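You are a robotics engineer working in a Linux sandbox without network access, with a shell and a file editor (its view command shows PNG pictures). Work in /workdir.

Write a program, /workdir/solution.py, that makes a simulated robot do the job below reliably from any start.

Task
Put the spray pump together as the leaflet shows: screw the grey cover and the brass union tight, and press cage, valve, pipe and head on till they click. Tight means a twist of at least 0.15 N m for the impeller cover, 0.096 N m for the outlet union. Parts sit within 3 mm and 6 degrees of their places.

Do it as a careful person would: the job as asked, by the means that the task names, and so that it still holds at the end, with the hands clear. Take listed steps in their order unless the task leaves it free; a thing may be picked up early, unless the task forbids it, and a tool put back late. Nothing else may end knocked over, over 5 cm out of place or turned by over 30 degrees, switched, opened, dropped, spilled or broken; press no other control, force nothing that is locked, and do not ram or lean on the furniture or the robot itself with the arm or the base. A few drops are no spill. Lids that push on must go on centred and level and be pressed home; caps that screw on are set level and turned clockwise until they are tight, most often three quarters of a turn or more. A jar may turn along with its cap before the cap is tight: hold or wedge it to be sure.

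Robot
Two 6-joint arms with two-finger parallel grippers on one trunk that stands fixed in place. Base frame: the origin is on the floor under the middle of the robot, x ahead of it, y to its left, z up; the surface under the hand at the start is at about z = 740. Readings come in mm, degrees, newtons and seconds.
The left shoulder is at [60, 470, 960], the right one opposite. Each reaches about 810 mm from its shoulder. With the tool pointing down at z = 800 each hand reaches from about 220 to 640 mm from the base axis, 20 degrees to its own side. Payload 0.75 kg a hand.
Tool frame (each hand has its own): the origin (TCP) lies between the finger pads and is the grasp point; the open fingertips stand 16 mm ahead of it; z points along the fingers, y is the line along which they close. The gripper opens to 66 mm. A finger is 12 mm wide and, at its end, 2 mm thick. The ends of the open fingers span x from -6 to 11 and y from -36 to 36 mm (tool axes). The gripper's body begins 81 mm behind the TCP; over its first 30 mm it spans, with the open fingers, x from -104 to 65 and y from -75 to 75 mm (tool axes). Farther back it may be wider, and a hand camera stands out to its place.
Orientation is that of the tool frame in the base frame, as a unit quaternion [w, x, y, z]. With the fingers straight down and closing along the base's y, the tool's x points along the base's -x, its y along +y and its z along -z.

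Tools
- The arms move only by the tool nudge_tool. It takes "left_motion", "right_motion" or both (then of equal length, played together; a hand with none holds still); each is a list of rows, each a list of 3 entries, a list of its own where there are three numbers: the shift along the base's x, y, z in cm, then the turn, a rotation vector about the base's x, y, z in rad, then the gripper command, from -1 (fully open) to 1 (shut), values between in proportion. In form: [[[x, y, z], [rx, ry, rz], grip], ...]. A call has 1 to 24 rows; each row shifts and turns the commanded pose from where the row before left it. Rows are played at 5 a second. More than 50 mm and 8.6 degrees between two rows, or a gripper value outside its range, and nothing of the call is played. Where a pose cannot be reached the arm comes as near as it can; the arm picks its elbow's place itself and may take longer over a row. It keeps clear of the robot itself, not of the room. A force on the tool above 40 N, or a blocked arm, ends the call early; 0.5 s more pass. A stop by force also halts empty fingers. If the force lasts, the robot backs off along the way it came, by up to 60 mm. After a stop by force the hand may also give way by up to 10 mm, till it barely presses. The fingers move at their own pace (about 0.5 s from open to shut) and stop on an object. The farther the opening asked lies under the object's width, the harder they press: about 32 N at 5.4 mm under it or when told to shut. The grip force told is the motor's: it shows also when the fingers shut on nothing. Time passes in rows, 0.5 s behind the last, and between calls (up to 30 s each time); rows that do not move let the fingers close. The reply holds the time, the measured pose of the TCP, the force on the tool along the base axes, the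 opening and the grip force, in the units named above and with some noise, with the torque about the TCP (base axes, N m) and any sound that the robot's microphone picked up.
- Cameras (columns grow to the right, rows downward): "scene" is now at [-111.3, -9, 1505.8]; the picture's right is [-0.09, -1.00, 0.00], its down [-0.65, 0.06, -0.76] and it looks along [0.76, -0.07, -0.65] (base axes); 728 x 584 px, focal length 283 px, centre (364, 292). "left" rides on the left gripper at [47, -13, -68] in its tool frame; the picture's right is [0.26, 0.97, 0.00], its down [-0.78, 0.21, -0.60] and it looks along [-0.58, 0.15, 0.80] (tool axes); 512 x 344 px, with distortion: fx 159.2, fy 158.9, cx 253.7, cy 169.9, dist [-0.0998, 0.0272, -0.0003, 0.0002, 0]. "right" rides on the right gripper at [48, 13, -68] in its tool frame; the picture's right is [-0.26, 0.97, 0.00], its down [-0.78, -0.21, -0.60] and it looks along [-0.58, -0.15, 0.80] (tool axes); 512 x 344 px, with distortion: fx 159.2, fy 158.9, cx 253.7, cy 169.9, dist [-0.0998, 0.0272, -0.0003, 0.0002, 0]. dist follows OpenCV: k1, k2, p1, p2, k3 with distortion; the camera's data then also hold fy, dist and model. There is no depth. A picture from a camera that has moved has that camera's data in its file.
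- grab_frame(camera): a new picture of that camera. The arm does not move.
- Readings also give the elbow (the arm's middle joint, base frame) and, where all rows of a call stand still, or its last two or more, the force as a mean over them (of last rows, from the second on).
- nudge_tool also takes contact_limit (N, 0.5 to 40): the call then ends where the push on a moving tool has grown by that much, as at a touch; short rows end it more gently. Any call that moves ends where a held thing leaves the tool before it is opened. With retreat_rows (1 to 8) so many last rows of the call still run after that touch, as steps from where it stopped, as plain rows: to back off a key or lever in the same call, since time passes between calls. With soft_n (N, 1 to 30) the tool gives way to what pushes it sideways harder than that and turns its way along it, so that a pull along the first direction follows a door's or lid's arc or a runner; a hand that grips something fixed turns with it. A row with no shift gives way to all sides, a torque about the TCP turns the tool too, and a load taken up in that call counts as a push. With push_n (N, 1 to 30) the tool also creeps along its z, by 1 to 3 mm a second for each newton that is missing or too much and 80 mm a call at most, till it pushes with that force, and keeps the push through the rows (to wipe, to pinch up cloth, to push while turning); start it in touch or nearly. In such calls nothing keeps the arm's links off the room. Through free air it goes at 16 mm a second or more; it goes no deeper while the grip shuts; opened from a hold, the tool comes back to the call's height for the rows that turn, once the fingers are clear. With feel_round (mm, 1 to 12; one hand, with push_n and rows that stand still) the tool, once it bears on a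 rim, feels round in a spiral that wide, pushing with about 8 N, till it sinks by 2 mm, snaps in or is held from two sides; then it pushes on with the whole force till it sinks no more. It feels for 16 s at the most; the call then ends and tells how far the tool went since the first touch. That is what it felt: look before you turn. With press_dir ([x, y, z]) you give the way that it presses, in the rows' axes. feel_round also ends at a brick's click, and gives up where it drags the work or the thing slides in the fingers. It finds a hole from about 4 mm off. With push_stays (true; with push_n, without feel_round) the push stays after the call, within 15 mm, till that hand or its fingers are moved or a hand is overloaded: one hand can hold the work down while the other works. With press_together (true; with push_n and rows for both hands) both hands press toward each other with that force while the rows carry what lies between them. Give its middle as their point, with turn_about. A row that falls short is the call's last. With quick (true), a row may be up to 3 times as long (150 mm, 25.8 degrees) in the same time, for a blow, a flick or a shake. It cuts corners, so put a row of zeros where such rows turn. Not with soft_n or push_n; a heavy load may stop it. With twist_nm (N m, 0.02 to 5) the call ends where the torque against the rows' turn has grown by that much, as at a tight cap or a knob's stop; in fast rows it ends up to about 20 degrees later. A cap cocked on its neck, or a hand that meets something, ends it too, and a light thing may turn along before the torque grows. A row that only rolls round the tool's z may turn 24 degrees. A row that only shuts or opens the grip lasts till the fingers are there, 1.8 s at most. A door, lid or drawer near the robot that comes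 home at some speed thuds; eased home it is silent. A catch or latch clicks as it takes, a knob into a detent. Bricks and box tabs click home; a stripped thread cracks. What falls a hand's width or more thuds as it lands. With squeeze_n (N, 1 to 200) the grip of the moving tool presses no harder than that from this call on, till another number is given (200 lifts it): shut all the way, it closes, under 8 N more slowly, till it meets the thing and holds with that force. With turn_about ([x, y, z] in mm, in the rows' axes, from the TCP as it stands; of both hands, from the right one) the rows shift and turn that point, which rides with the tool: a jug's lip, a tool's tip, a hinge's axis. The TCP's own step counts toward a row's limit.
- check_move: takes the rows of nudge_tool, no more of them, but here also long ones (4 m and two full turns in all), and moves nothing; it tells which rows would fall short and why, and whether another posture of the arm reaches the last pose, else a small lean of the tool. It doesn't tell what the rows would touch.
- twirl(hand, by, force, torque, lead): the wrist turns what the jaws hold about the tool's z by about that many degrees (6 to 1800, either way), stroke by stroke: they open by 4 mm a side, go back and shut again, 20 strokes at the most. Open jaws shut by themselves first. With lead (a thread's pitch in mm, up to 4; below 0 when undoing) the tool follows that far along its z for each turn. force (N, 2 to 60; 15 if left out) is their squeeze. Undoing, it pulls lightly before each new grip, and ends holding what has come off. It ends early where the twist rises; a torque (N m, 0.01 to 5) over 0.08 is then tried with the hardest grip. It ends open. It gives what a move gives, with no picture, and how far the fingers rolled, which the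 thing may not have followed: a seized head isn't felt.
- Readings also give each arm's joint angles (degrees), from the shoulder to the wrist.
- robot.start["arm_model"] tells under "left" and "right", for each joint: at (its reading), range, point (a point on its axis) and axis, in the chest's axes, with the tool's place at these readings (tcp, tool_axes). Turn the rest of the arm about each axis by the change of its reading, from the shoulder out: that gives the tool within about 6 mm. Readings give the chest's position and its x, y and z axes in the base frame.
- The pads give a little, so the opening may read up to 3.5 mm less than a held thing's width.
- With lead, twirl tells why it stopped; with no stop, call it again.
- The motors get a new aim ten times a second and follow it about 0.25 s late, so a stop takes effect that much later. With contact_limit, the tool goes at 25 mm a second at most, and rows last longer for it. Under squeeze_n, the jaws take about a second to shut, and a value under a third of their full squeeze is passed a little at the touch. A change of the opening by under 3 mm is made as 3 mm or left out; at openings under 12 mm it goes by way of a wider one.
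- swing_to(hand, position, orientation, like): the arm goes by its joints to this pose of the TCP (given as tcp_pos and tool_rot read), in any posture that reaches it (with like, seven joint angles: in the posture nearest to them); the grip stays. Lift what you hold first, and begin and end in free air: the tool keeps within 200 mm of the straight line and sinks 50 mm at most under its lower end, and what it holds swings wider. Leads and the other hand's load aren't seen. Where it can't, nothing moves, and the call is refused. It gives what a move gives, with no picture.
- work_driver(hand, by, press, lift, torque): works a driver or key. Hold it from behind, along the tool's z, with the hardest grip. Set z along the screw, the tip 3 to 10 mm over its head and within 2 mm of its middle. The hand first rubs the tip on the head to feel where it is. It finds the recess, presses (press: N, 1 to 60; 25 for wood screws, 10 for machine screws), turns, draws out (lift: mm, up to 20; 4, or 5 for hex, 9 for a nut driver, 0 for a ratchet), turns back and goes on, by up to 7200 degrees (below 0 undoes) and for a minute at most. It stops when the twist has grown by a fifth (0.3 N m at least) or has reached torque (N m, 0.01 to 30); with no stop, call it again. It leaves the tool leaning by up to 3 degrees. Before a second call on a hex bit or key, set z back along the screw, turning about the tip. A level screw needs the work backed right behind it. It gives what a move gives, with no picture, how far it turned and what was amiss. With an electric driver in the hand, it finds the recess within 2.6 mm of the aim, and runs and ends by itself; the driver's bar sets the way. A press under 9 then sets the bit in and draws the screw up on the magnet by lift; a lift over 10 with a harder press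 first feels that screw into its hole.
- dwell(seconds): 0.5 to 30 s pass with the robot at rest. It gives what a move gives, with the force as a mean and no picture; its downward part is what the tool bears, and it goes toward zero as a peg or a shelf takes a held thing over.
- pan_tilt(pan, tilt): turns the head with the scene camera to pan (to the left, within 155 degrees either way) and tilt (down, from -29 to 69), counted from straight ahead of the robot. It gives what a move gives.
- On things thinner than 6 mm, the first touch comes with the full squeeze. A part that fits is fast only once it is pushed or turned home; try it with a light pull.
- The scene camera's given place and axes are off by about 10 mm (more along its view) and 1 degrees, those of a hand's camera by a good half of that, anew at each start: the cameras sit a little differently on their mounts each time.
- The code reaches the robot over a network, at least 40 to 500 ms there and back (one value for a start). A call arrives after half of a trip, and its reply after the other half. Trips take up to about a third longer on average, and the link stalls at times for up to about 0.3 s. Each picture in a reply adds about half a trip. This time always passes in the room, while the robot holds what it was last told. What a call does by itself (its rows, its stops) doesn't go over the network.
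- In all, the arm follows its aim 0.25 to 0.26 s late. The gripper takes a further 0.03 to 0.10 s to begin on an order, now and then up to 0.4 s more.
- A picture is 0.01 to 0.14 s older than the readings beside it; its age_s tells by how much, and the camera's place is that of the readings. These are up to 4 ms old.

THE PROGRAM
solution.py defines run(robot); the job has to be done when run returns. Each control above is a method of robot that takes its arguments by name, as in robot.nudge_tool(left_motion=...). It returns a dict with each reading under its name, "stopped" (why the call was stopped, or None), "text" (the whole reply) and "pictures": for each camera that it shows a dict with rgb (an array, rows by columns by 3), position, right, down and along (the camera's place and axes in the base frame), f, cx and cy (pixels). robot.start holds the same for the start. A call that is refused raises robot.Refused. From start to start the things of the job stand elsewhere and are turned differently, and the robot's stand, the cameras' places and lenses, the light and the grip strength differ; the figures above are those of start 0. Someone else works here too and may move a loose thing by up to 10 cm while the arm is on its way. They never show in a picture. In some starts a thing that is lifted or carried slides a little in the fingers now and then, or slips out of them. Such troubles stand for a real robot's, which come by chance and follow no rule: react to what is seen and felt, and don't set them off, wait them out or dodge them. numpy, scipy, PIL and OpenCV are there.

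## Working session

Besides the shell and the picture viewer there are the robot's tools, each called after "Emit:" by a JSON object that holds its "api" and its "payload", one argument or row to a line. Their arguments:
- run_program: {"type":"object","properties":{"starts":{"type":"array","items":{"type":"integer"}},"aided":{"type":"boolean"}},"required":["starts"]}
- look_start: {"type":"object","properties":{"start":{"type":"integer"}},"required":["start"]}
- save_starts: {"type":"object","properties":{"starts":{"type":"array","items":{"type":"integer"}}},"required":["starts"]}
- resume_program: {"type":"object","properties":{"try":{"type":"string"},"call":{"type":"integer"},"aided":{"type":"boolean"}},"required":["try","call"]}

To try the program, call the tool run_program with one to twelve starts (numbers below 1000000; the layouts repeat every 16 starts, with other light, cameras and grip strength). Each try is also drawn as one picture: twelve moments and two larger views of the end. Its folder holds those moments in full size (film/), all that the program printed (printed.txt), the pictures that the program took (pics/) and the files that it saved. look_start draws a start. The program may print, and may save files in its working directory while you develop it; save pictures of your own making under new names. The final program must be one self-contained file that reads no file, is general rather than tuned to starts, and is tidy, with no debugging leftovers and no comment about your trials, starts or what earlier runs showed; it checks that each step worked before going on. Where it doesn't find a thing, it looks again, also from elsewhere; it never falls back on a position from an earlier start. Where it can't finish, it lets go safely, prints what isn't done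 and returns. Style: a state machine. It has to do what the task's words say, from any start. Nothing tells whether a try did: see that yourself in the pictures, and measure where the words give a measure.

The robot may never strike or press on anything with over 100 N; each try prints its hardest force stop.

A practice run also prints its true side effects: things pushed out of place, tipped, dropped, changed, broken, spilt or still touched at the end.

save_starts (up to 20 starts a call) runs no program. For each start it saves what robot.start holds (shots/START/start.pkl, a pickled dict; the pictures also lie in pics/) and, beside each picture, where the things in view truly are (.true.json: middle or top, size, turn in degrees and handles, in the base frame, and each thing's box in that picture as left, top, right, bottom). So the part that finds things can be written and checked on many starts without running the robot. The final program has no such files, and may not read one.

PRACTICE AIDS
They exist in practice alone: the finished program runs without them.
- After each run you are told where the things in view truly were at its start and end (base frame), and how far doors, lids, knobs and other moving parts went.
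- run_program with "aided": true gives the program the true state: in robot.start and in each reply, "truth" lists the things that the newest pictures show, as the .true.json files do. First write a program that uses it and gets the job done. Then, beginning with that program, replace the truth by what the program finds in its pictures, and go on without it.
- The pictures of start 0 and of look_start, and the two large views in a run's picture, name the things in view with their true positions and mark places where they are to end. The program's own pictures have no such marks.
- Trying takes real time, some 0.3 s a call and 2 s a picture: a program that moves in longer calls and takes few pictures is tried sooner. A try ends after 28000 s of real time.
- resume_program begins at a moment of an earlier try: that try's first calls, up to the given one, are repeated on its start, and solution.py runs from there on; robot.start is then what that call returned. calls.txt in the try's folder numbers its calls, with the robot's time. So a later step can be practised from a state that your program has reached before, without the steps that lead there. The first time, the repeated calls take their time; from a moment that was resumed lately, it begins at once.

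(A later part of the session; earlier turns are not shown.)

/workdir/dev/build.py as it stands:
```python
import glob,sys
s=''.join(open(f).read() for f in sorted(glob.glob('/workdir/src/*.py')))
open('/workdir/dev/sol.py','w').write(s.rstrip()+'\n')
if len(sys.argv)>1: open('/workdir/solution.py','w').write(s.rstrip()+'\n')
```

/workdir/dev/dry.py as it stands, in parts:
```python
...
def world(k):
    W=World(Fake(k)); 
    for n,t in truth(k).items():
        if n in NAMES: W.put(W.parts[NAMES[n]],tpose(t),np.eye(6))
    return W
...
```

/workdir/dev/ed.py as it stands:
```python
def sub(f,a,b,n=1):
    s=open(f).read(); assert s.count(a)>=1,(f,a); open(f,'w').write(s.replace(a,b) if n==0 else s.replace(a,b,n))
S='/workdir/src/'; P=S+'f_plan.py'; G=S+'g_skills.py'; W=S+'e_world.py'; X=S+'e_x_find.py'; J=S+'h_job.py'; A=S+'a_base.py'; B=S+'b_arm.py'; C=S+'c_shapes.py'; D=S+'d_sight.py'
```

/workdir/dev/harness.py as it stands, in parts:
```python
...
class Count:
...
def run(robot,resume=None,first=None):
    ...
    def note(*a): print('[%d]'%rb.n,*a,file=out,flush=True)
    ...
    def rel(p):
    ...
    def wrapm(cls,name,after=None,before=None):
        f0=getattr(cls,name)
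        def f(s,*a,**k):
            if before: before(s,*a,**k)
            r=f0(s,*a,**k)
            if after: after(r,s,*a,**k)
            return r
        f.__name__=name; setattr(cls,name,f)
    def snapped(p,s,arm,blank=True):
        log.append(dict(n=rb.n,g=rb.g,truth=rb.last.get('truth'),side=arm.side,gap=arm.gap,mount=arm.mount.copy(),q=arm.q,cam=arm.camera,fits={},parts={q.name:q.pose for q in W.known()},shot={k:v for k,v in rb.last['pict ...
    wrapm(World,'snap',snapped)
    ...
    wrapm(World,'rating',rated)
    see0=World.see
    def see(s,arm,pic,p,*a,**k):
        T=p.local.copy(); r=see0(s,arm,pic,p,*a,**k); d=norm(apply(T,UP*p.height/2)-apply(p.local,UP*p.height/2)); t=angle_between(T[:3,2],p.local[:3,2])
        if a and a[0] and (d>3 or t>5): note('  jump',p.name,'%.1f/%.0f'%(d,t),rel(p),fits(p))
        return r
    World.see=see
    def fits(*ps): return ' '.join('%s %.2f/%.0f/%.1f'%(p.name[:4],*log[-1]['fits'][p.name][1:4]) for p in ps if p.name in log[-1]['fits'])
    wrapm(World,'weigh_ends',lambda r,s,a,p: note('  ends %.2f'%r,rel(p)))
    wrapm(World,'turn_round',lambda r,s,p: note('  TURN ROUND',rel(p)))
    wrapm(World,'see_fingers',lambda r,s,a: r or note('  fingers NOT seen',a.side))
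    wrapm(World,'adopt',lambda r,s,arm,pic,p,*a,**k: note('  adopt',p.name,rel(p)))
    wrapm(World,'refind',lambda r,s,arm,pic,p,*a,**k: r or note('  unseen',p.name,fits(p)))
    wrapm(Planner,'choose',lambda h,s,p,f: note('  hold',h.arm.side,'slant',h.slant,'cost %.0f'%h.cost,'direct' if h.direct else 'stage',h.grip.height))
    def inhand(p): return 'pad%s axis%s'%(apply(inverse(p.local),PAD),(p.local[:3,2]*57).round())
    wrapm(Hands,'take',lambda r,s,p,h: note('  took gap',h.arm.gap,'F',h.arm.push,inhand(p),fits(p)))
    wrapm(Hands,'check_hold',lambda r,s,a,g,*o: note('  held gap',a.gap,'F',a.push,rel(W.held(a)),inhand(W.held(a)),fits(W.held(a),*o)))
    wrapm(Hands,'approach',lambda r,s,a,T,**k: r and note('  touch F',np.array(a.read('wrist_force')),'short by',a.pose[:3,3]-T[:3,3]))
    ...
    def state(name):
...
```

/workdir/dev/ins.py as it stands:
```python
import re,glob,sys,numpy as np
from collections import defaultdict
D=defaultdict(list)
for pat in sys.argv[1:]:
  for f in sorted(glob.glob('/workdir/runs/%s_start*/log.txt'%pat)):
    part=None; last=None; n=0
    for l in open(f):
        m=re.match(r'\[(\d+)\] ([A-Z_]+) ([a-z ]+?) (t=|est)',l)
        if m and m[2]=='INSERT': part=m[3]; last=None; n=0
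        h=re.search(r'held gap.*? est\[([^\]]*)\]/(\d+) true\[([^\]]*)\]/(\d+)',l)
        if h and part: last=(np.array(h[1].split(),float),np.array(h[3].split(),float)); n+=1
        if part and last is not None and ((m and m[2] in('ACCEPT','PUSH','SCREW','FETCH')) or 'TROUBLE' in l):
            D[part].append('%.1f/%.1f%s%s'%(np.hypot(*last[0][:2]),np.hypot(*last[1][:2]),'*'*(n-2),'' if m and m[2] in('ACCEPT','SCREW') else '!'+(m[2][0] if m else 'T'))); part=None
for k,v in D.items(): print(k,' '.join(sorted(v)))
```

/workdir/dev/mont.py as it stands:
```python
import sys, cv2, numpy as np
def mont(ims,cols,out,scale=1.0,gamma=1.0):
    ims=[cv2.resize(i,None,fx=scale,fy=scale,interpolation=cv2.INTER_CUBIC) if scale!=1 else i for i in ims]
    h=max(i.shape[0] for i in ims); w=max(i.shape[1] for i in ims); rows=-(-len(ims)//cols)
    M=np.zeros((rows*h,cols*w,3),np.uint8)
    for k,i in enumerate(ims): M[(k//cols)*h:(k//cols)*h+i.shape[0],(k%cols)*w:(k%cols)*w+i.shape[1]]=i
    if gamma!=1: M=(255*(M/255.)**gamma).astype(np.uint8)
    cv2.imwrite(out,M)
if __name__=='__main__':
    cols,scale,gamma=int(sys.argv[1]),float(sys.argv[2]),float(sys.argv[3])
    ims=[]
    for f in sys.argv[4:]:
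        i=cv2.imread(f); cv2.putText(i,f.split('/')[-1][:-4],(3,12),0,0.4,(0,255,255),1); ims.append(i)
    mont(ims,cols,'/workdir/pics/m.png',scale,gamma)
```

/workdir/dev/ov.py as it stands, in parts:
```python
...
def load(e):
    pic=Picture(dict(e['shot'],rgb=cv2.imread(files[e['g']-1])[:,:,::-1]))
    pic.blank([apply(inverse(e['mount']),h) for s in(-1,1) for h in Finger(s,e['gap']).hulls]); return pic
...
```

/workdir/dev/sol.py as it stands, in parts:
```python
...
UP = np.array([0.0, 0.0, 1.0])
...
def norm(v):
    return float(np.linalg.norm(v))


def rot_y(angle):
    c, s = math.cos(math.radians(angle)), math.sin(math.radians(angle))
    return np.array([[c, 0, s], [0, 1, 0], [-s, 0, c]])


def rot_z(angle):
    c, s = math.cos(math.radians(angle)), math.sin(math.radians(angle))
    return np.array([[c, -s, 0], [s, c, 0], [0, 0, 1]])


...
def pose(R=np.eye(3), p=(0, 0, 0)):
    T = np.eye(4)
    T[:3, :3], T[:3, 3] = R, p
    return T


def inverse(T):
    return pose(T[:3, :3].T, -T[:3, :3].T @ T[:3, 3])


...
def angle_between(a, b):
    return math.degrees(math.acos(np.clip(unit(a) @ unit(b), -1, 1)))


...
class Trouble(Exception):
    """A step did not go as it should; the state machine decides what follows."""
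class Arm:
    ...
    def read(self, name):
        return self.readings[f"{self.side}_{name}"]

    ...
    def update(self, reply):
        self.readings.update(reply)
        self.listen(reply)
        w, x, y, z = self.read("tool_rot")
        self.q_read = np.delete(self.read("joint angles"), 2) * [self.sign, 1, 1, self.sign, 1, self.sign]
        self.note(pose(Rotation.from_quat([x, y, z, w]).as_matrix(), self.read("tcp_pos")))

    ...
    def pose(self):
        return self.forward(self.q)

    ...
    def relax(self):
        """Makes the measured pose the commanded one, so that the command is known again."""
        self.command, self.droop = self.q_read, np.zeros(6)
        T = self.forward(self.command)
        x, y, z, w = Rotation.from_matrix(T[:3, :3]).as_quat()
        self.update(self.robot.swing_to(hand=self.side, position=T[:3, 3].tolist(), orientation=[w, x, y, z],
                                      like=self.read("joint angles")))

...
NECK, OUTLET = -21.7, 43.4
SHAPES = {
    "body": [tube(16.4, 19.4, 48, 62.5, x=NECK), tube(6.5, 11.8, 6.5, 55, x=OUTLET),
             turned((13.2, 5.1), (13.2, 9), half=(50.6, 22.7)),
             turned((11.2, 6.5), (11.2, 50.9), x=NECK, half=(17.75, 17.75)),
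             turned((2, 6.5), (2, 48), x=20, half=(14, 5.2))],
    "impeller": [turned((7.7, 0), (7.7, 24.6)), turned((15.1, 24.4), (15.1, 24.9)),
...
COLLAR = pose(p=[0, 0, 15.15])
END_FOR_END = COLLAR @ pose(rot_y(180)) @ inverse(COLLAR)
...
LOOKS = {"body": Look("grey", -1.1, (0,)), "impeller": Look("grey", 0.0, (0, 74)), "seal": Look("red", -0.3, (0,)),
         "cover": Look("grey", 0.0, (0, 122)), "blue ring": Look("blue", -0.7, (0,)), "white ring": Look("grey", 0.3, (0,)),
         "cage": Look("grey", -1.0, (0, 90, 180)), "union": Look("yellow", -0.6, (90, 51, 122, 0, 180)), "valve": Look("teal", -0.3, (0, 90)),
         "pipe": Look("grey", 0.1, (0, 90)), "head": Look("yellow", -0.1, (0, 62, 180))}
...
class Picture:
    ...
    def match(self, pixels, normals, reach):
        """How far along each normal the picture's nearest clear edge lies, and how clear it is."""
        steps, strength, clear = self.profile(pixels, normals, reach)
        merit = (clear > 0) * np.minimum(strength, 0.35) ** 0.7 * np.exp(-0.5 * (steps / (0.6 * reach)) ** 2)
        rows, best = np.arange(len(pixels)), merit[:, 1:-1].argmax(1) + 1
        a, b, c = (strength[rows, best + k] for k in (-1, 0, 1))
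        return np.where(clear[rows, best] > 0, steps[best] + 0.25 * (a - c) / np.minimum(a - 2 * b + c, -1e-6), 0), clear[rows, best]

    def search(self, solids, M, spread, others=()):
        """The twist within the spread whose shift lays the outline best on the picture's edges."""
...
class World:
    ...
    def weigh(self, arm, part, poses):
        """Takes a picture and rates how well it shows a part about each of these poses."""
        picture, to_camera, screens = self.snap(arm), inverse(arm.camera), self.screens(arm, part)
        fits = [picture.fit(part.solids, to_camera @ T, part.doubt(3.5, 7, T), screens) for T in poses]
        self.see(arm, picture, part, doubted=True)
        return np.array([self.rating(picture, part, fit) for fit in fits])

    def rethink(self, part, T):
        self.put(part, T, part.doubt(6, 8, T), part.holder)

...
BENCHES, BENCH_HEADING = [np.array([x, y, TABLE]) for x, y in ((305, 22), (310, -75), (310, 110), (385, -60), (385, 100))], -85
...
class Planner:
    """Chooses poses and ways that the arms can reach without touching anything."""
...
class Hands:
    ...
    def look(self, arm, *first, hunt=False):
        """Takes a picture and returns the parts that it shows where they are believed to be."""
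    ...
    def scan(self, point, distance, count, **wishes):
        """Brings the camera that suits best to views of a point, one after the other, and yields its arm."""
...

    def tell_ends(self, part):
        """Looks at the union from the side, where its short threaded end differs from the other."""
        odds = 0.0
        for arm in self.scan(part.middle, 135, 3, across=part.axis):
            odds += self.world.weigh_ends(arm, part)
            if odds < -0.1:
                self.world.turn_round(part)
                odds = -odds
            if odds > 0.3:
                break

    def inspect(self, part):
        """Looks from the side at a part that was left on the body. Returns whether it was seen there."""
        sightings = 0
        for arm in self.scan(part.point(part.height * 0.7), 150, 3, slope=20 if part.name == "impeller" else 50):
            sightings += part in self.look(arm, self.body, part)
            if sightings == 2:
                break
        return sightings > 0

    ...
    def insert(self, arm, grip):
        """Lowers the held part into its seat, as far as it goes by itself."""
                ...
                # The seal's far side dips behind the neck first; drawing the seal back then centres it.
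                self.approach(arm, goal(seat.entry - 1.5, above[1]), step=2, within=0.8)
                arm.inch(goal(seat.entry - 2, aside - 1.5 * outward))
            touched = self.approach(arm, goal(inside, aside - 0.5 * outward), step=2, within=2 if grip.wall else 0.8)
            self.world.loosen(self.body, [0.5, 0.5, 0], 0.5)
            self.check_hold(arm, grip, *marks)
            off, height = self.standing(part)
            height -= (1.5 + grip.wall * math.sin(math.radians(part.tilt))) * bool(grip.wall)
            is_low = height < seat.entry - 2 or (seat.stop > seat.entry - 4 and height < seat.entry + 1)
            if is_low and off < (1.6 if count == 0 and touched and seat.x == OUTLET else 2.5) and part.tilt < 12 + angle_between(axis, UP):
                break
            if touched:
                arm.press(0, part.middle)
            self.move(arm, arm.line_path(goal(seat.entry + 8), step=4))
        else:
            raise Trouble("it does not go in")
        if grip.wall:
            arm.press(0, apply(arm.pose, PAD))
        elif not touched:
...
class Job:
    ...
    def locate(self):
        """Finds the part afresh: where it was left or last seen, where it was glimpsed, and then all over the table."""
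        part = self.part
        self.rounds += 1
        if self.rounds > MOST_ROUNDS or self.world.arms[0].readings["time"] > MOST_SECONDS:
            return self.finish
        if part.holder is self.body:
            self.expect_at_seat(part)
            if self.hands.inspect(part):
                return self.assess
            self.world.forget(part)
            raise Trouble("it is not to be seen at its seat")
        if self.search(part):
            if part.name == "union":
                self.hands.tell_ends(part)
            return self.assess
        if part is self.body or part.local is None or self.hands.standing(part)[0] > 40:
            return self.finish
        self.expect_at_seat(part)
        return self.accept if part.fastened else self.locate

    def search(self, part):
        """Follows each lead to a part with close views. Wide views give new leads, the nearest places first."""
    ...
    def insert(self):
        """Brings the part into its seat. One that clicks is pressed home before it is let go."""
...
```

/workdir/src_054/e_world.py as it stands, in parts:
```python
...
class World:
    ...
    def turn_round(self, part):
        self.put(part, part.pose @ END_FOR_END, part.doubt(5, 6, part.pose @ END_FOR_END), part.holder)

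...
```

```bash
cd /workdir/dev; python3 - <<'E'
from ed import *
s=open(G).read()
a=s.index("    def tell_ends(self"); b=s.index("    def inspect(self")
s=s[:a]+'''    def tell_attitude(self, part):
        """Looks at the union from the sides and keeps the attitude that fits best, for its two ends look much alike."""
        middle = (part.pose @ COLLAR)[:3, 3]
        turns = [rot_z(heading) @ rot_y(tilt) for tilt in part.rests for heading in (range(0, 360, 20) if tilt % 180 else [0])]
        poses = [part.pose, part.pose @ END_FOR_END] + [pose(R, middle) @ inverse(COLLAR) for R in turns]
        marks = np.r_[0.05, np.zeros(len(poses) - 1)]
        for arm in self.scan(part.middle, 135, 3, across=part.axis):
            marks += self.world.weigh(arm, part, poses)
            best = poses[marks.argmax()]
            if angle_between(best[:3, 2], part.axis) > 25:
                self.world.rethink(part, best)
                self.look(arm, part)
            if all(mark < marks.max() - 0.35 for mark, T in zip(marks, poses) if angle_between(T[:3, 2], best[:3, 2]) > 35):
                break

'''+s[b:]
open(G,'w').write(s)
sub(J,"self.hands.tell_ends(part)","self.hands.tell_attitude(part)")
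sub(J,"self.world.turn_round(part)","self.world.rethink(part, part.pose @ END_FOR_END)")
s=open('harness.py').read()
s=s.replace("""wrapm(World,'weigh_ends',lambda r,s,a,p: note('  ends %.2f'%r,rel(p)))""","""wrapm(World,'weigh',lambda r,s,a,p,c: note('  ends',r[:2].round(2),'%.2f'%r.max(),rel(p)))""")
s=s.replace("""wrapm(World,'turn_round',lambda r,s,p: note('  TURN ROUND',rel(p)))""","""wrapm(World,'rethink',lambda r,s,p,T: note('  RETHINK',rel(p)))""")
open('harness.py','w').write(s)
E
cd ..; python3 dev/build.py; for s in 64 67 79; do echo == $s; grep -B7 -A6 TROUBLE runs/056_start$s/log.txt | grep -v "press " | cut -c1-175; done
```

```text
== 64
[335] LOCATE blue ring t=533 cpu=49
[339]   adopt blue ring est[643. 139. 756.]/2/-124 true[634. 138. 756.]/0/139
[339] ASSESS blue ring est[643. 139. 756.]/2/-124 true[634. 138. 756.]/0/139
[339] FETCH blue ring t=542 cpu=50
[339]   hold left slant -30 cost 13 direct 8.5
[341]   unseen blue ring blue 0.11/81/1.3
[343]   unseen blue ring blue 0.12/71/1.0
[343] TROUBLE fetch it is no longer where it was
[343] RECOVER blue ring est[643. 139. 756.]/2/-124 true[594. 153. 756.]/0/138
[344] CHECK_BASE blue ring t=551 cpu=50
[347] LOCATE blue ring t=559 cpu=51
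[351]   adopt blue ring est[602. 155. 754.]/0/146 true[594. 153. 756.]/0/138
[351] ASSESS blue ring est[602. 155. 754.]/0/146 true[594. 153. 756.]/0/138
[351] FETCH blue ring t=568 cpu=52
== 67
[127] FETCH seal t=257 cpu=37
[127]   hold left slant 0 cost 3 direct 4.8
[150]   touch F [-3.9  1.6  7.4] short by [ 0.2 -0.5  4.7]
[151]   took gap 4.2 F 9.0 pad[ 6.6 20.8  5.9] axis[ -0.  -1. -57.] seal 0.88/79/0.8
[153]   held gap 4.2 F -2.8 est[521. 181. 805.]/17/74 true[515. 183. 805.]/14/-178 pad[ 5.9 22.   6.2] axis[ -1.   3. -57.] seal 0.93/63/1.5
[153] INSERT seal t=294 cpu=38
[154]     ! nudge_tool stopped in row 7 (left hand): the held thing left the tool; the commanded pose is now the measured one stopped in row 7 (left hand): the held thing left
[155] TROUBLE insert the left arm was stopped (stopped in row 7 (left hand): the held thing left the tool; the commanded pose is now the measured one)
[155] RECOVER seal est[429.  92. 830.]/7/53 true[428.  86. 742.]/0/137
[158] CHECK_BASE seal t=304 cpu=38
[160] LOCATE seal t=306 cpu=38
[165]   adopt seal est[431.  85. 743.]/0/169 true[428.  86. 742.]/0/137
[165] ASSESS seal est[431.  85. 743.]/0/169 true[428.  86. 742.]/0/137
[165] FETCH seal t=321 cpu=39
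--
[391]   held gap 38.0 F -0.2 est[ -1.1   0.4 125.9]/1 true[ -3.    6.1 130. ]/5 pad[-3.7  2.7 10.4] axis[-23.   1. -52.] blue 0.68/57/0.8 body 0.76/162/0.8 cove 0.71/93/1.2
[421]   held gap 38.0 F 1.6 est[-1.5  0.4 91.5]/3 true[-3.   6.1 95. ]/1 pad[-3.7  2.8 10.7] axis[-20.   1. -53.] blue 0.64/56/1.5 body 0.73/122/0.3 cove 0.66/55/0.5
[430]   touch F [ 3.  -1.   7.2] short by [ 2.  -1.2 12.8]
[432] LOCATE blue ring t=768 cpu=54
[434]   unseen blue ring blue 0.44/56/2.7
[436]   unseen blue ring blue 0.36/51/2.7
[439]   unseen blue ring blue 0.61/65/2.0
[439] TROUBLE locate it is not to be seen at its seat
[439] RECOVER blue ring est[-0.5 -0.3 68. ]/0 true[ 82.3 -30.8   0. ]/0
[440] CHECK_BASE blue ring t=785 cpu=56
[442] LOCATE blue ring t=789 cpu=56
[446]   adopt blue ring est[393. -13. 746.]/1/-172 true[388. -12. 747.]/0/-37
[446] ASSESS blue ring est[393. -13. 746.]/1/-172 true[388. -12. 747.]/0/-37
[446] FETCH blue ring t=797 cpu=57
== 79
[954]   held gap 35.9 F 4.8 est[  1.2  -1.4 166.8]/2 true[  2.2   0.2 166. ]/8 pad[-0.6 -0.1 23. ] axis[ -2. -10. -56.] head 0.84/38/0.4 body 0.73/135/0.5 pipe 0.72/60/0.5
[975]   touch F [1.3 1.4 4.6] short by [0.1 0.7 5.9]
[976]   held gap 35.9 F 4.6 est[ -0.2   0.1 167.4]/2 true[  0.2   2.2 167. ]/11 pad[-0.5 -0.  22.9] axis[ -2. -10. -56.] head 0.86/38/0.1 body 0.66/134/0.3 pipe 0.75/64/1.9
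[990]   touch F [-0.9 -3.   4.4] short by [-0.5  0.3  6.1]
[991]   held gap 35.9 F 4.4 est[  1.1   0.8 167.6]/1 true[  2.2   3.2 167. ]/10 pad[-0.3 -0.1 22.8] axis[ -1. -10. -56.] head 0.78/38/0.3 body 0.69/134/0.4 pipe 0.77/62/0.6
[1002]   touch F [1.8 3.  4.3] short by [0.1 0.6 5.6]
[1003]   held gap 35.9 F 4.3 est[  1.9  -0.7 166.6]/1 true[  3.2   1.2 166. ]/10 pad[-0.7  0.2 23.1] axis[ -2. -10. -56.] head 0.79/38/0.7 body 0.70/133/0.5 pipe 0.74/60/0.5
[1005] TROUBLE insert it does not go in
[1005] RECOVER head est[  1.   -1.4 172.3]/0 true[  2.2   1.2 172. ]/10
[1007]   held gap 35.9 F -2.3 est[  2.3  -0.7 205.5]/0 true[  3.2   1.2 205. ]/10 pad[-0.6 -0.  23. ] axis[ -2.  -9. -56.] head 0.68/38/0.4
[1009]   jump head 2.7/10 est[ 394. -208.  800.]/10/-179 true[ 386. -205.  801.]/10/-13 head 0.92/39/1.8
[1009]   held gap 35.9 F 1.4 est[ 394. -207.  800.]/10/-179 true[ 386. -205.  801.]/10/-13 pad[ 0.2  0.3 25.4] axis[  4.  -2. -57.] head 0.92/39/1.8
[1019] CHECK_BASE head t=1640 cpu=109
[1025] LOCATE head t=1652 cpu=110
```

```bash
cd /workdir; cat > dev/x_res.py <<'E'
"resume from a checkpoint named in /workdir/dev/res.txt: 'RUN CKCALL LASTPART [force]' lines, chosen by start number"
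import harness,os,glob,re
from viz import *
def run(robot,first=None):
    s=os.getcwd().split('start')[-1]
    r,c,last,*more=next(l.split() for l in open('/workdir/dev/res.txt') if l.split()[0].endswith('start'+s))
    def begin(J):
        for p in J.steps: p.solids=SHAPES[p.name]; p.tint,p.shade,p.rests=LOOKS[p.name]
        J.steps=J.steps[:1+[p.name for p in J.steps].index(last.replace('_',' '))]
        for a in J.world.arms:
            a.update({k:v for k,v in robot.start.items() if k!='pictures'}); a.relax()
        J.hands.last_seen=[]; J.hands.busy=set(J.world.arms)
        if 'force' in more:
            choose=Planner.choose; state=[]
            def once(s,p,f):
                if not state: state.append(1); p.dead_ends.append(p.middle); raise Trouble('forced dead end')
                return choose(s,p,f)
            Planner.choose=once
        return first(J) if first else J.next_step
    harness.run(robot,resume='/workdir/runs/%s/ck_%s.pkl'%(r,c),first=begin)
E
printf "056_start74 794 valve\n056_start78 549 union\n" > dev/res.txt; cat > solution.py <<'E'
import sys; sys.path.insert(0,'/workdir/dev')
import x_res
def run(robot): x_res.run(robot)
E
```

```text
(no output)
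```

Emit:
{"api": "resume_program", "payload": {
  "try": "056_start74",
  "call": 794,
  "aided": true
}}

```text
start 74: the program ran to its end; ended at 1443 s after 172 calls; force stops 0; side effects: none; picture: runs/057_start74/film.png
truly, at the start (base frame, mm): pump body middle [538.0, -60.0, 771.0], turned -37.0 degrees; impeller middle [529.0, 112.0, 774.0], turned -114.0 degrees; seal ring middle [534.0, 219.0, 763.0], turned -80.0 degrees; coarse filter ring middle [607.0, 134.0, 756.0], turned 29.0 degrees; fine filter ring middle [626.0, 246.0, 755.0], turned 133.0 degrees; impeller cover middle [489.0, 297.0, 769.0], turned 82.0 degrees; filter cage middle [603.0, 315.0, 765.0], turned -80.0 degrees; outlet union middle [508.0, -173.0, 753.0], turned 70.0 degrees; check valve middle [494.0, -331.0, 760.0], turned -38.0 degrees; riser pipe middle [601.0, -220.0, 783.0], turned -87.0 degrees; spray head middle [580.0, -312.0, 764.0], turned -109.0 degrees; filter board middle [576.0, 226.0, 752.0], turned -80.0 degrees; riser board middle [565.0, -260.0, 750.0], turned -87.0 degrees
truly, at the end (base frame, mm): pump body middle [309.0, -13.0, 771.0], turned -89.0 degrees; impeller middle [309.0, 9.0, 781.0], turned -150.0 degrees; seal ring middle [308.0, 9.0, 794.0], turned -136.0 degrees; coarse filter ring middle [309.0, 9.0, 815.0], turned 66.0 degrees; fine filter ring middle [308.0, 9.0, 828.0], turned 112.0 degrees; impeller cover middle [309.0, 9.0, 815.0], turned 8.0 degrees; filter cage middle [309.0, 9.0, 824.0], turned -138.0 degrees; outlet union middle [310.0, -56.0, 804.0], turned 161.0 degrees; check valve middle [310.0, -56.0, 829.0], turned -172.0 degrees; riser pipe middle [601.0, -220.0, 783.0], turned -87.0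 degrees; spray head middle [580.0, -312.0, 764.0], turned -109.0 degrees; riser board middle [565.0, -260.0, 750.0], turned -87.0 degrees; filter board middle [574.0, 226.0, 752.0], turned -80.0 degrees
The pump is put together.
```

Emit:
{"api": "resume_program", "payload": {
  "try": "056_start78",
  "call": 589,
  "aided": true
}}

```text
start 78: the program ran to its end; ended at 1343 s after 165 calls; force stops 0; side effects: none; picture: runs/058_start78/film.png
truly, at the start (base frame, mm): pump body middle [599.0, -57.0, 771.0], turned 37.0 degrees; impeller middle [550.0, 103.0, 774.0], turned -7.0 degrees; seal ring middle [515.0, 186.0, 763.0], turned -87.0 degrees; coarse filter ring middle [636.0, 88.0, 756.0], turned 77.0 degrees; fine filter ring middle [596.0, 208.0, 755.0], turned 97.0 degrees; impeller cover middle [475.0, 259.0, 769.0], turned 23.0 degrees; filter cage middle [645.0, 295.0, 762.0], turned -111.0 degrees; outlet union middle [550.0, -264.0, 762.0], turned 5.0 degrees; check valve middle [544.0, -302.0, 760.0], turned 98.0 degrees; riser pipe middle [590.0, -219.0, 783.0], turned -91.0 degrees; spray head middle [603.0, -278.0, 764.0], turned 160.0 degrees; folded yellow t-shirt middle [570.0, 776.0, 750.0], turned -91.0 degrees; riser board middle [551.0, -256.0, 750.0], turned -91.0 degrees
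truly, at the end (base frame, mm): pump body middle [309.0, 6.0, 771.0], turned -67.0 degrees; impeller cover middle [301.0, 27.0, 815.0], turned -6.0 degrees; filter cage middle [301.0, 27.0, 824.0], turned -97.0 degrees; outlet union middle [326.0, -33.0, 804.0], turned -3.0 degrees; check valve middle [544.0, -302.0, 760.0], turned 98.0 degrees; riser pipe middle [590.0, -218.0, 783.0], turned -98.0 degrees; spray head middle [603.0, -278.0, 764.0], turned 160.0 degrees; riser board middle [551.0, -256.0, 750.0], turned -91.0 degrees; filter board middle [555.0, 188.0, 752.0], turned -87.0 degrees
union: turned by 1097 degrees to a twist of 0.35 N m
The pump is put together.
```

```bash
cd /workdir; grep -v "press \|unseen" runs/058_start78/log.txt | cut -c1-150 | head -16; grep -v "press \|unseen" runs/057_start74/log.txt | cut -c1-150 | head -12;  printf "056_start78 549 valve force\n" > dev/res.txt
```

```text
[551] CHECK_BASE union t=1018 cpu=0
[554] LOCATE union t=1027 cpu=0
[559]   adopt union est[ 570. -237.  752.]/100/-61 true[ 565. -224.  764.]/50/-174
[562]   ends [0.9 0.8] 1.32 est[ 570. -237.  752.]/100/-61 true[ 565. -224.  764.]/50/-174
[562]   RETHINK est[ 569. -234.  754.]/51/60 true[ 565. -224.  764.]/50/-174
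[563]   jump union 4.3/15 est[ 569. -231.  757.]/48/40 true[ 565. -224.  764.]/50/-174 unio 0.79/58/1.7
[565]   ends [0.8 0.9] 1.27 est[ 567. -233.  759.]/49/39 true[ 565. -224.  764.]/50/-174
[567]   ends [0.8 0.9] 1.22 est[ 566. -233.  759.]/49/39 true[ 565. -224.  764.]/50/-174
[567] ASSESS union est[ 566. -233.  759.]/49/39 true[ 565. -224.  764.]/50/-174
[567] FETCH union t=1064 cpu=8
[567]   hold right slant -50 cost 20 direct 16
[582]   adopt union est[ 564. -234.  760.]/41/39 true[ 565. -224.  764.]/50/-174
[582]   took gap 24.6 F 0.2 pad[ 2.5 -0.9 14.6] axis[ 38.   1. -43.] unio 0.83/14/0.9
[584]   jump union 1.8/6 est[ 564. -235.  795.]/47/43 true[ 563. -226.  798.]/51/-174 unio 0.74/38/1.9
[584]   held gap 24.6 F -4.0 est[ 564. -235.  795.]/47/43 true[ 563. -226.  798.]/51/-174 pad[ 2.9 -0.7 13.1] axis[ 42.  -2. -39.] unio 0.74/38/1.9
[584] INSERT union t=1096 cpu=9
[796] CHECK_BASE valve t=1175 cpu=0
[799] LOCATE valve t=1180 cpu=0
[813]   adopt head est[ 584. -312.  761.]/1/144 true[ 580. -312.  764.]/0/161
[813]   adopt pipe est[ 606. -216.  780.]/1/-87 true[ 601. -220.  783.]/0/-177
[839]   adopt valve est[ 211. -270.  748.]/87/-101 true[ 208. -272.  751.]/90/80
[844]   adopt valve est[ 209. -272.  749.]/93/-102 true[ 208. -272.  751.]/90/80
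[844] ASSESS valve est[ 209. -272.  749.]/93/-102 true[ 208. -272.  751.]/90/80
[844] FETCH valve t=1264 cpu=5
[844]   hold right slant 90 cost 62 stage 20
[856]   touch F [ 1.  -2.9 10.8] short by [0. 0. 4.]
[863]   took gap 19.9 F 2.2 pad[-4.9  3.1 20.7] axis[-57.   1.  -0.] valv 0.72/63/1.3
[865]   held gap 19.9 F -3.3 est[ 208. -269.  790.]/92/-100 true[ 206. -270.  792.]/91/82 pad[-4.7  2.7 21.3] axis[-57.   0.  -2.] valv 0.61/63/1.1
```

Emit:
{"api": "resume_program", "payload": {
  "try": "056_start78",
  "call": 823,
  "aided": true
}}

```text
start 78: the program ran to its end; ended at 2285 s after 412 calls; force stops 0; side effects: none; picture: runs/059_start78/film.png
truly, at the start (base frame, mm): pump body middle [599.0, -57.0, 771.0], turned 37.0 degrees; impeller middle [550.0, 103.0, 774.0], turned -7.0 degrees; seal ring middle [515.0, 186.0, 763.0], turned -87.0 degrees; coarse filter ring middle [636.0, 88.0, 756.0], turned 77.0 degrees; fine filter ring middle [596.0, 208.0, 755.0], turned 97.0 degrees; impeller cover middle [475.0, 259.0, 769.0], turned 23.0 degrees; filter cage middle [645.0, 295.0, 762.0], turned -111.0 degrees; outlet union middle [550.0, -264.0, 762.0], turned 5.0 degrees; check valve middle [544.0, -302.0, 760.0], turned 98.0 degrees; riser pipe middle [590.0, -219.0, 783.0], turned -91.0 degrees; spray head middle [603.0, -278.0, 764.0], turned 160.0 degrees; folded yellow t-shirt middle [570.0, 776.0, 750.0], turned -91.0 degrees; riser board middle [551.0, -256.0, 750.0], turned -91.0 degrees
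truly, at the end (base frame, mm): pump body middle [313.0, 4.0, 771.0], turned -67.0 degrees; seal ring middle [304.0, 25.0, 794.0], turned -153.0 degrees; coarse filter ring middle [304.0, 25.0, 815.0], turned -47.0 degrees; fine filter ring middle [304.0, 24.0, 828.0], turned 62.0 degrees; impeller cover middle [305.0, 25.0, 815.0], turned -5.0 degrees; filter cage middle [305.0, 25.0, 824.0], turned -95.0 degrees; outlet union middle [330.0, -35.0, 804.0], turned 58.0 degrees; check valve middle [330.0, -35.0, 830.0], turned 16.0 degrees; riser pipe middle [590.0, -218.0, 783.0], turned -98.0 degrees; spray head middle [603.0, -278.0, 764.0], turned 160.0 degrees; riser board middle [551.0, -256.0, 750.0], turned -91.0 degrees; filter board middle [555.0, 188.0, 752.0], turned -87.0 degrees
union: forced dead end
union: it is not to be seen at its seat
union: the left arm was stopped (stopped in row 7 (left hand): the held thing left the tool; the commanded pose is now the measured one)
union: turned by 1110 degrees to a twist of 0.32 N m
The pump is put together.
```

```bash
cd /workdir; grep -v "press \|unseen" runs/059_start78/log.txt | cut -c1-150 | grep -i "body\|trouble\|hold\|ACCEPT\|RETHINK" | head -50
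```

```text
[575] TROUBLE fetch forced dead end
[587]   hold right slant 60 cost 27 direct 16
[608]   held gap 24.3 F 0.8 est[ 1.8 -2.4 88.5]/1 true[ 1.3 -0.3 89. ]/3 pad[ 4.4 -0.1 15. ] axis[-48.   0. -31.] unio 0.82/40/1.1 body 0.85/163/1.5
[629]   jump body 4.6/0 est[315.   0. 772.]/0/-65 true[310.  10. 771.]/0/-64 body 0.76/181/2.0
[647]   held gap 24.3 F 4.7 est[ 0.6 -0.2 55.7]/2 true[ 2. -2. 56.]/3 pad[ 5.   0.3 13.4] axis[-46.  -1. -33.] unio 0.82/38/0.6 body 0.77/186/1.4
[657] TROUBLE locate it is not to be seen at its seat
[678]   hold left slant -50 cost 24 direct 16
[700] TROUBLE fetch the left arm was stopped (stopped in row 7 (left hand): the held thing left the tool; the commanded pose is now the measured one)
[716]   hold left slant 50 cost 30 direct 16
[742]   held gap 24.3 F 0.6 est[ 2.5 -0.7 97.3]/2 true[ 3.3  0.7 98. ]/7 pad[ 2.7 -0.1 13.1] axis[-41.   0. -39.] unio 0.55/47/1.0 body 0.75/82/1.8
[756]   held gap 24.3 F 1.7 est[-0.6 -0.4 51.9]/1 true[-0.7 -0.3 53. ]/0 pad[ 3.7  0.3 12.8] axis[-43.   1. -37.] unio 0.61/34/0.5 body 0.67/86/0.9
[858] ACCEPT union t=2110 cpu=43
[862]   hold right slant 70 cost 29 stage 20
[906]   hold right slant 0 cost 0 direct 20
[928]   held gap 20.0 F -0.4 est[  4.2   4.9 107.8]/0 true[  2.7   6.2 107. ]/1 pad[ 0.   0.8 20.7] axis[  1.  -0. -57.] valv 0.75/50/0.2 body 0.83/13
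[946]   held gap 20.0 F 6.6 est[ 0.5  0.  77. ]/2 true[-0.3  1.2 77. ]/2 pad[ 0.   0.6 20.8] axis[ -1.   1. -57.] valv 0.76/51/0.7 body 0.91/111/0.7 u
[958] ACCEPT valve t=2275 cpu=53
[958] FINISH body t=2275 cpu=53
```

```bash
cd /workdir; sed -n '/ASSESS union/,/TROUBLE locate/p' runs/059_start78/log.txt | cut -c1-175 | head -34; python3 dev/ins.py 056 | grep -i "union" | cut -c1-400
```

```text
[575] ASSESS union est[ 395. -265.  749.]/92/20 true[ 395. -258.  753.]/90/-161
[575] FETCH union t=1545 cpu=7
[575] TROUBLE fetch forced dead end
[575] RECOVER union est[ 395. -265.  749.]/92/20 true[ 395. -258.  753.]/90/-161
[576] CHECK_BASE union t=1550 cpu=7
[578] LOCATE union t=1555 cpu=8
[582]   adopt union est[ 396. -265.  749.]/92/19 true[ 395. -258.  753.]/90/-161
[584]   ends [1.3 1. ] 1.32 est[ 395. -265.  749.]/93/19 true[ 395. -258.  753.]/90/-161
[587]   ends [1.2 1.1] 1.22 est[ 395. -265.  750.]/93/19 true[ 395. -258.  753.]/90/-161
[587] ASSESS union est[ 395. -265.  750.]/93/19 true[ 395. -258.  753.]/90/-161
[587] FETCH union t=1576 cpu=13
[587]   hold right slant 60 cost 27 direct 16
[603]   took gap 24.3 F 3.2 pad[ 4.   0.1 14.1] axis[-47.   0. -32.] unio 0.71/38/1.2
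[605]   held gap 24.3 F -3.7 est[ 392. -268.  787.]/89/20 true[ 392. -260.  790.]/91/-161 pad[ 3.6  0.1 14.4] axis[-48.   0. -31.] unio 0.92/38/0.6
[605] INSERT union t=1608 cpu=14
[608]   held gap 24.3 F 0.8 est[ 1.8 -2.4 88.5]/1 true[ 1.3 -0.3 89. ]/3 pad[ 4.4 -0.1 15. ] axis[-48.   0. -31.] unio 0.82/40/1.1 body 0.85/163/1.5
[629]   jump body 4.6/0 est[315.   0. 772.]/0/-65 true[310.  10. 771.]/0/-64 body 0.76/181/2.0
[646]   touch F [3.6 1.4 4.7] short by [0.1 0.4 4.1]
[647]   held gap 24.3 F 4.7 est[ 0.6 -0.2 55.7]/2 true[ 2. -2. 56.]/3 pad[ 5.   0.3 13.4] axis[-46.  -1. -33.] unio 0.82/38/0.6 body 0.77/186/1.4
[648]     press 6 [0.  0.  6.8] [337.5 -39.8 819.4]
[651] LOCATE union t=1676 cpu=16
[653]   unseen union unio 0.41/58/0.9
[655]   unseen union unio 0.54/56/1.4
[657]   unseen union unio 0.14/56/0.8
[657] TROUBLE locate it is not to be seen at its seat
[678] ASSESS union est[459. -61. 751.]/87/104 true[456. -53. 753.]/90/104
[678] FETCH union t=1744 cpu=25
[678]   hold left slant -50 cost 24 direct 16
[698]   took gap 24.3 F 3.2 pad[ 3.  -0.2 13.2] axis[ 45.   0. -35.] unio 0.50/35/0.9
[699]     ! nudge_tool stopped in row 7 (left hand): the held thing left the tool; the commanded pose is now the measured one stopped in row 7 (left hand): the held thing left
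[700] TROUBLE fetch the left arm was stopped (stopped in row 7 (left hand): the held thing left the tool; the commanded pose is now the measured one)
[700] RECOVER union est[454. -58. 776.]/88/105 true[466. -54. 753.]/90/-75
[703] CHECK_BASE union t=1790 cpu=27
[705] LOCATE union t=1793 cpu=27
union 0.2/0.0 0.3/0.8 0.4/0.6 0.4/0.9 0.4/0.9 0.6/1.1 0.7/0.5 0.8/0.9 0.9/1.1 1.0/0.3 1.1/0.5 1.3/2.7
```

```bash
cd /workdir; cat > dev/ins2.py <<'E'
import re,glob,sys,numpy as np
lim={'cover':70,'union':62,'valve':88,'head':172}
out={k:[] for k in lim}
for f in sorted(sum([glob.glob('runs/%s_*/log.txt'%r) for r in sys.argv[1:]],[])):
    part=None; L=open(f).read().split('\n')
    for i,l in enumerate(L):
        m=re.match(r'\[\d+\] ([A-Z_]+) (\w+)',l)
        if m: part=m[2] if m[1]=='INSERT' else None
        m=re.search(r'held gap \S+ F (\S+) est\[([^\]]*)\]/\d+ true\[([^\]]*)\]',l)
        if m and part in lim:
            e,t=[np.array(x.split(),float) for x in m.groups()[1:]]
            nxt=next((x for x in L[i+1:] if re.search(r'held gap|\] [A-Z]',x)),'')
            if e[2]<lim[part]: out[part].append((e[2],t[2],'touch' in L[i-1] or 'touch' in L[i-2],'held' not in nxt))
for k,v in out.items(): print(k,' '.join('%.1f/%.0f%s%s'%(e,t,'t'*to,'' if ok else 'x') for e,t,to,ok in sorted(v)))
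E
python3 dev/ins2.py 053 054 055 056 057 058 059
```

```text
cover 59.6/61t 59.7/61 59.7/61 59.7/61t 59.9/60t 60.0/60 60.1/60t 60.1/61t 60.2/60 60.2/60t 60.3/60t 60.6/60t 60.6/61t 60.9/60t 60.9/60t 60.9/60t 60.9/60t 60.9/61t 60.9/62t 61.0/61t 61.1/61t 61.2/61t 61.3/61t 61.4/60t 61.5/62t 61.6/62t 61.7/61t 61.7/62t 61.9/62t 62.0/62t 62.0/62t 62.2/62t 62.3/61t 62.4/62t 62.7/62t 62.8/62t 63.3/62t
union 49.3/50 51.5/53 51.9/53 51.9/54 52.0/53 52.2/53 52.2/53 52.3/53 52.4/53t 52.6/53 52.6/53 52.6/53 52.7/53t 52.8/53t 52.9/53t 52.9/53t 52.9/53t 52.9/53t 53.1/53t 53.2/53t 53.6/53t 53.8/53t 53.8/54t 54.0/53t 54.1/53t 54.5/53t 54.6/53t 55.2/55tx 55.7/52t 55.7/56t 56.0/56t
valve 74.6/76 76.1/78 76.3/77 76.5/77 77.0/77t 77.0/78 77.0/78t 77.1/77 77.1/78 77.1/78 77.1/79 77.2/78 77.2/78t 77.2/79t 77.3/78 77.4/78 77.5/77 77.5/79 77.5/79 77.5/79 77.9/78t 78.7/78t 78.8/78tx 79.0/80t 79.7/81tx 80.3/80t
head 160.8/164 161.8/162 161.8/163 161.8/165 161.9/163 162.0/163 162.0/164 162.1/163 162.1/164 162.1/165 162.1/166 162.2/163 162.2/164 162.2/164 162.3/163 162.3/164 162.4/163 162.6/164 162.8/166 163.2/164t 163.3/166t 164.9/167t 166.6/166t 166.8/166tx 167.0/167tx 167.4/167tx 167.6/167tx 167.8/167tx
```

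```bash
cd /workdir/dev; python3 - <<'E'
from ed import *
sub(G,"""            is_low = height < seat.entry - 2 or (seat.stop > seat.entry - 4 and height < seat.entry + 1)
            if is_low and off < (1.6 if count == 0 and touched and seat.x == OUTLET else 2.5) and part.tilt < 12 + angle_between(axis, UP):
""","""            is_narrow = seat.x == OUTLET
            is_low = height < seat.entry + (-2 if seat.stop < seat.entry - 4 else 0 if is_narrow else 1)
            if is_low and off < (1.6 if count == 0 and touched and is_narrow else 2.5) and part.tilt < 12 + angle_between(axis, UP):
""")
s=open('x_res.py').read()
s=s.replace("        return first(J)","""        if 'bench' in more:
            bench=Planner.bench; Planner.bench=lambda s: bench(s) if J.world.parts['union'].done else BENCHES[int(more[1])]
        return first(J)""")
open('x_res.py','w').write(s)
E
cd ..; python3 dev/build.py; printf "056_start78 549 valve bench 3\n" > dev/res.txt
```

```text
(no output)
```

Emit:
{"api": "resume_program", "payload": {
  "try": "056_start78",
  "call": 589,
  "aided": true
}}

```text
start 78: the program ran to its end; ended at 1645 s after 327 calls; force stops 0; side effects: none; picture: runs/060_start78/film.png
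truly, at the start (base frame, mm): pump body middle [599.0, -57.0, 771.0], turned 37.0 degrees; impeller middle [550.0, 103.0, 774.0], turned -7.0 degrees; seal ring middle [515.0, 186.0, 763.0], turned -87.0 degrees; coarse filter ring middle [636.0, 88.0, 756.0], turned 77.0 degrees; fine filter ring middle [596.0, 208.0, 755.0], turned 97.0 degrees; impeller cover middle [475.0, 259.0, 769.0], turned 23.0 degrees; filter cage middle [645.0, 295.0, 762.0], turned -111.0 degrees; outlet union middle [550.0, -264.0, 762.0], turned 5.0 degrees; check valve middle [544.0, -302.0, 760.0], turned 98.0 degrees; riser pipe middle [590.0, -219.0, 783.0], turned -91.0 degrees; spray head middle [603.0, -278.0, 764.0], turned 160.0 degrees; folded yellow t-shirt middle [570.0, 776.0, 750.0], turned -91.0 degrees; riser board middle [551.0, -256.0, 750.0], turned -91.0 degrees
truly, at the end (base frame, mm): pump body middle [306.0, 4.0, 771.0], turned -86.0 degrees; impeller cover middle [305.0, 26.0, 815.0], turned -24.0 degrees; filter cage middle [305.0, 26.0, 824.0], turned -116.0 degrees; outlet union middle [309.0, -39.0, 804.0], turned 7.0 degrees; check valve middle [310.0, -38.0, 830.0], turned 26.0 degrees; riser pipe middle [590.0, -218.0, 783.0], turned -98.0 degrees; spray head middle [603.0, -278.0, 764.0], turned 160.0 degrees; riser board middle [551.0, -256.0, 750.0], turned -91.0 degrees; filter board middle [555.0, 188.0, 752.0], turned -87.0 degrees
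union: turned by 1089 degrees to a twist of 0.40 N m
The pump is put together.
```

```bash
cd /workdir; grep -v "press \|unseen" runs/060_start78/log.txt | cut -c1-150 | grep -i "[A-Z] body\|trouble\|hold\|ACCEPT\|RETHINK\|took\|touch" | head -50
```

```text
[554] LOCATE body t=1027 cpu=0
[560]   adopt body est[313.   4. 771.]/0/-63 true[310.  10. 771.]/0/-63
[560] ASSESS body est[313.   4. 771.]/0/-63 true[310.  10. 771.]/0/-63
[560] FETCH body t=1040 cpu=3
[560]   hold left slant 20 cost 12 stage 63.5
[575]   took gap 51.3 F 5.4 pad[-22.   -0.2  62.3] axis[-19.  -0. -54.] body 0.66/102/0.9
[577] SET_DOWN body t=1064 cpu=5
[587]   touch F [-2.9  5.3  5.2] short by [-0.1 -1.2  6.3]
[589] LOCATE body t=1084 cpu=5
[597]   adopt body est[387. -83. 771.]/0/-85 true[385. -77. 771.]/0/-85
[597] ASSESS body est[387. -83. 771.]/0/-85 true[385. -77. 771.]/0/-85
[597] ACCEPT body t=1108 cpu=7
[612]   hold right slant -50 cost 19 direct 16
[627]   took gap 24.6 F 2.5 pad[ 2.8 -0.5 14.8] axis[ 44.   1. -36.] unio 0.57/18/0.9
[646]   touch F [-0.9 -1.2  5.8] short by [0.3 0.2 1.5]
[714]   jump body 3.9/0 est[388. -93. 772.]/0/-94 true[386. -85. 771.]/0/-94 body 0.80/124/2.8
[735] ACCEPT union t=1406 cpu=23
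[735] LOCATE body t=1406 cpu=23
[739]   adopt body est[390. -94. 772.]/0/-97 true[388. -88. 771.]/0/-97
[739] ASSESS body est[390. -94. 772.]/0/-97 true[388. -88. 771.]/0/-97
[739] FETCH body t=1416 cpu=25
[739]   hold left slant 20 cost 13 stage 63.5
[757]   took gap 51.0 F 1.9 pad[-22.2   0.2  62.2] axis[-20.   0. -53.] body 0.67/117/1.2
[759] SET_DOWN body t=1450 cpu=27
[768]   touch F [-0.3  3.4  5.1] short by [ 1.6 -1.9  6.7]
[770] LOCATE body t=1469 cpu=27
[774]   adopt body est[308.  -1. 771.]/0/-86 true[305.   4. 771.]/0/-86
[774] ASSESS body est[308.  -1. 771.]/0/-86 true[305.   4. 771.]/0/-86
[774] ACCEPT body t=1477 cpu=30
[781]   hold right slant 70 cost 26 stage 20
[796]   took gap 20.0 F 3.2 pad[-1.3 -0.1 20. ] axis[-53.   1. -22.] valv 0.86/43/1.2
[814]   hold right slant 0 cost 0 direct 20
[830]   took gap 20.0 F 0.3 pad[ 0.2  0.  20.3] axis[  1.   1. -57.] valv 0.78/50/1.1
[862]   touch F [0.7 3.7 6.1] short by [-0.3  0.5  1.6]
[874] ACCEPT valve t=1638 cpu=41
[874] FINISH body t=1638 cpu=41
```

```bash
cd /workdir; cat > dev/drift.py <<'E'
import re,glob,sys,pickle,numpy as np
for d in sorted(sum([glob.glob('runs/%s_*'%r) for r in sys.argv[1:]],[])):
    L=pickle.load(open(d+'/log.pkl','rb')); B=[(e['n'],np.array(t['centre'][:2]),t['yaw']) for e in L for t in e['truth'] or [] if t['name']=='pump body']
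    st=[(int(m[1]),m[2],m[3]) for m in re.finditer(r'\[(\d+)\] ([A-Z_]+) (\w+)',open(d+'/log.txt').read())]; out=[]
    for (n0,s,p),(n1,_,_) in zip(st,st[1:]):
        if p=='body': continue
        a=[b for b in B if b[0]<=n0]; b=[b for b in B if n0<b[0]<=n1+(3 if s=='INSERT' else 0)]
        if a and b:
            dd=np.linalg.norm(b[-1][1]-a[-1][1]); dy=(b[-1][2]-a[-1][2]+180)%360-180
            if (dd>9 or abs(dy)>14) and s!='LOCATE': out.append('%s %s %.0f/%.0f'%(s[:3],p[:4],dd,dy))
    if out: print(d[5:],'; '.join(out))
E
python3 dev/drift.py 053 054 056
```

```text
053_start33 INS seal 45/-170; REC seal 289/-131; CHE seal 12/0; CHE seal 28/7
053_start40 SCR unio 15/15
053_start49 INS seal 24/4
053_start58 SCR unio 15/7
054_start66 INS seal 53/-20
```

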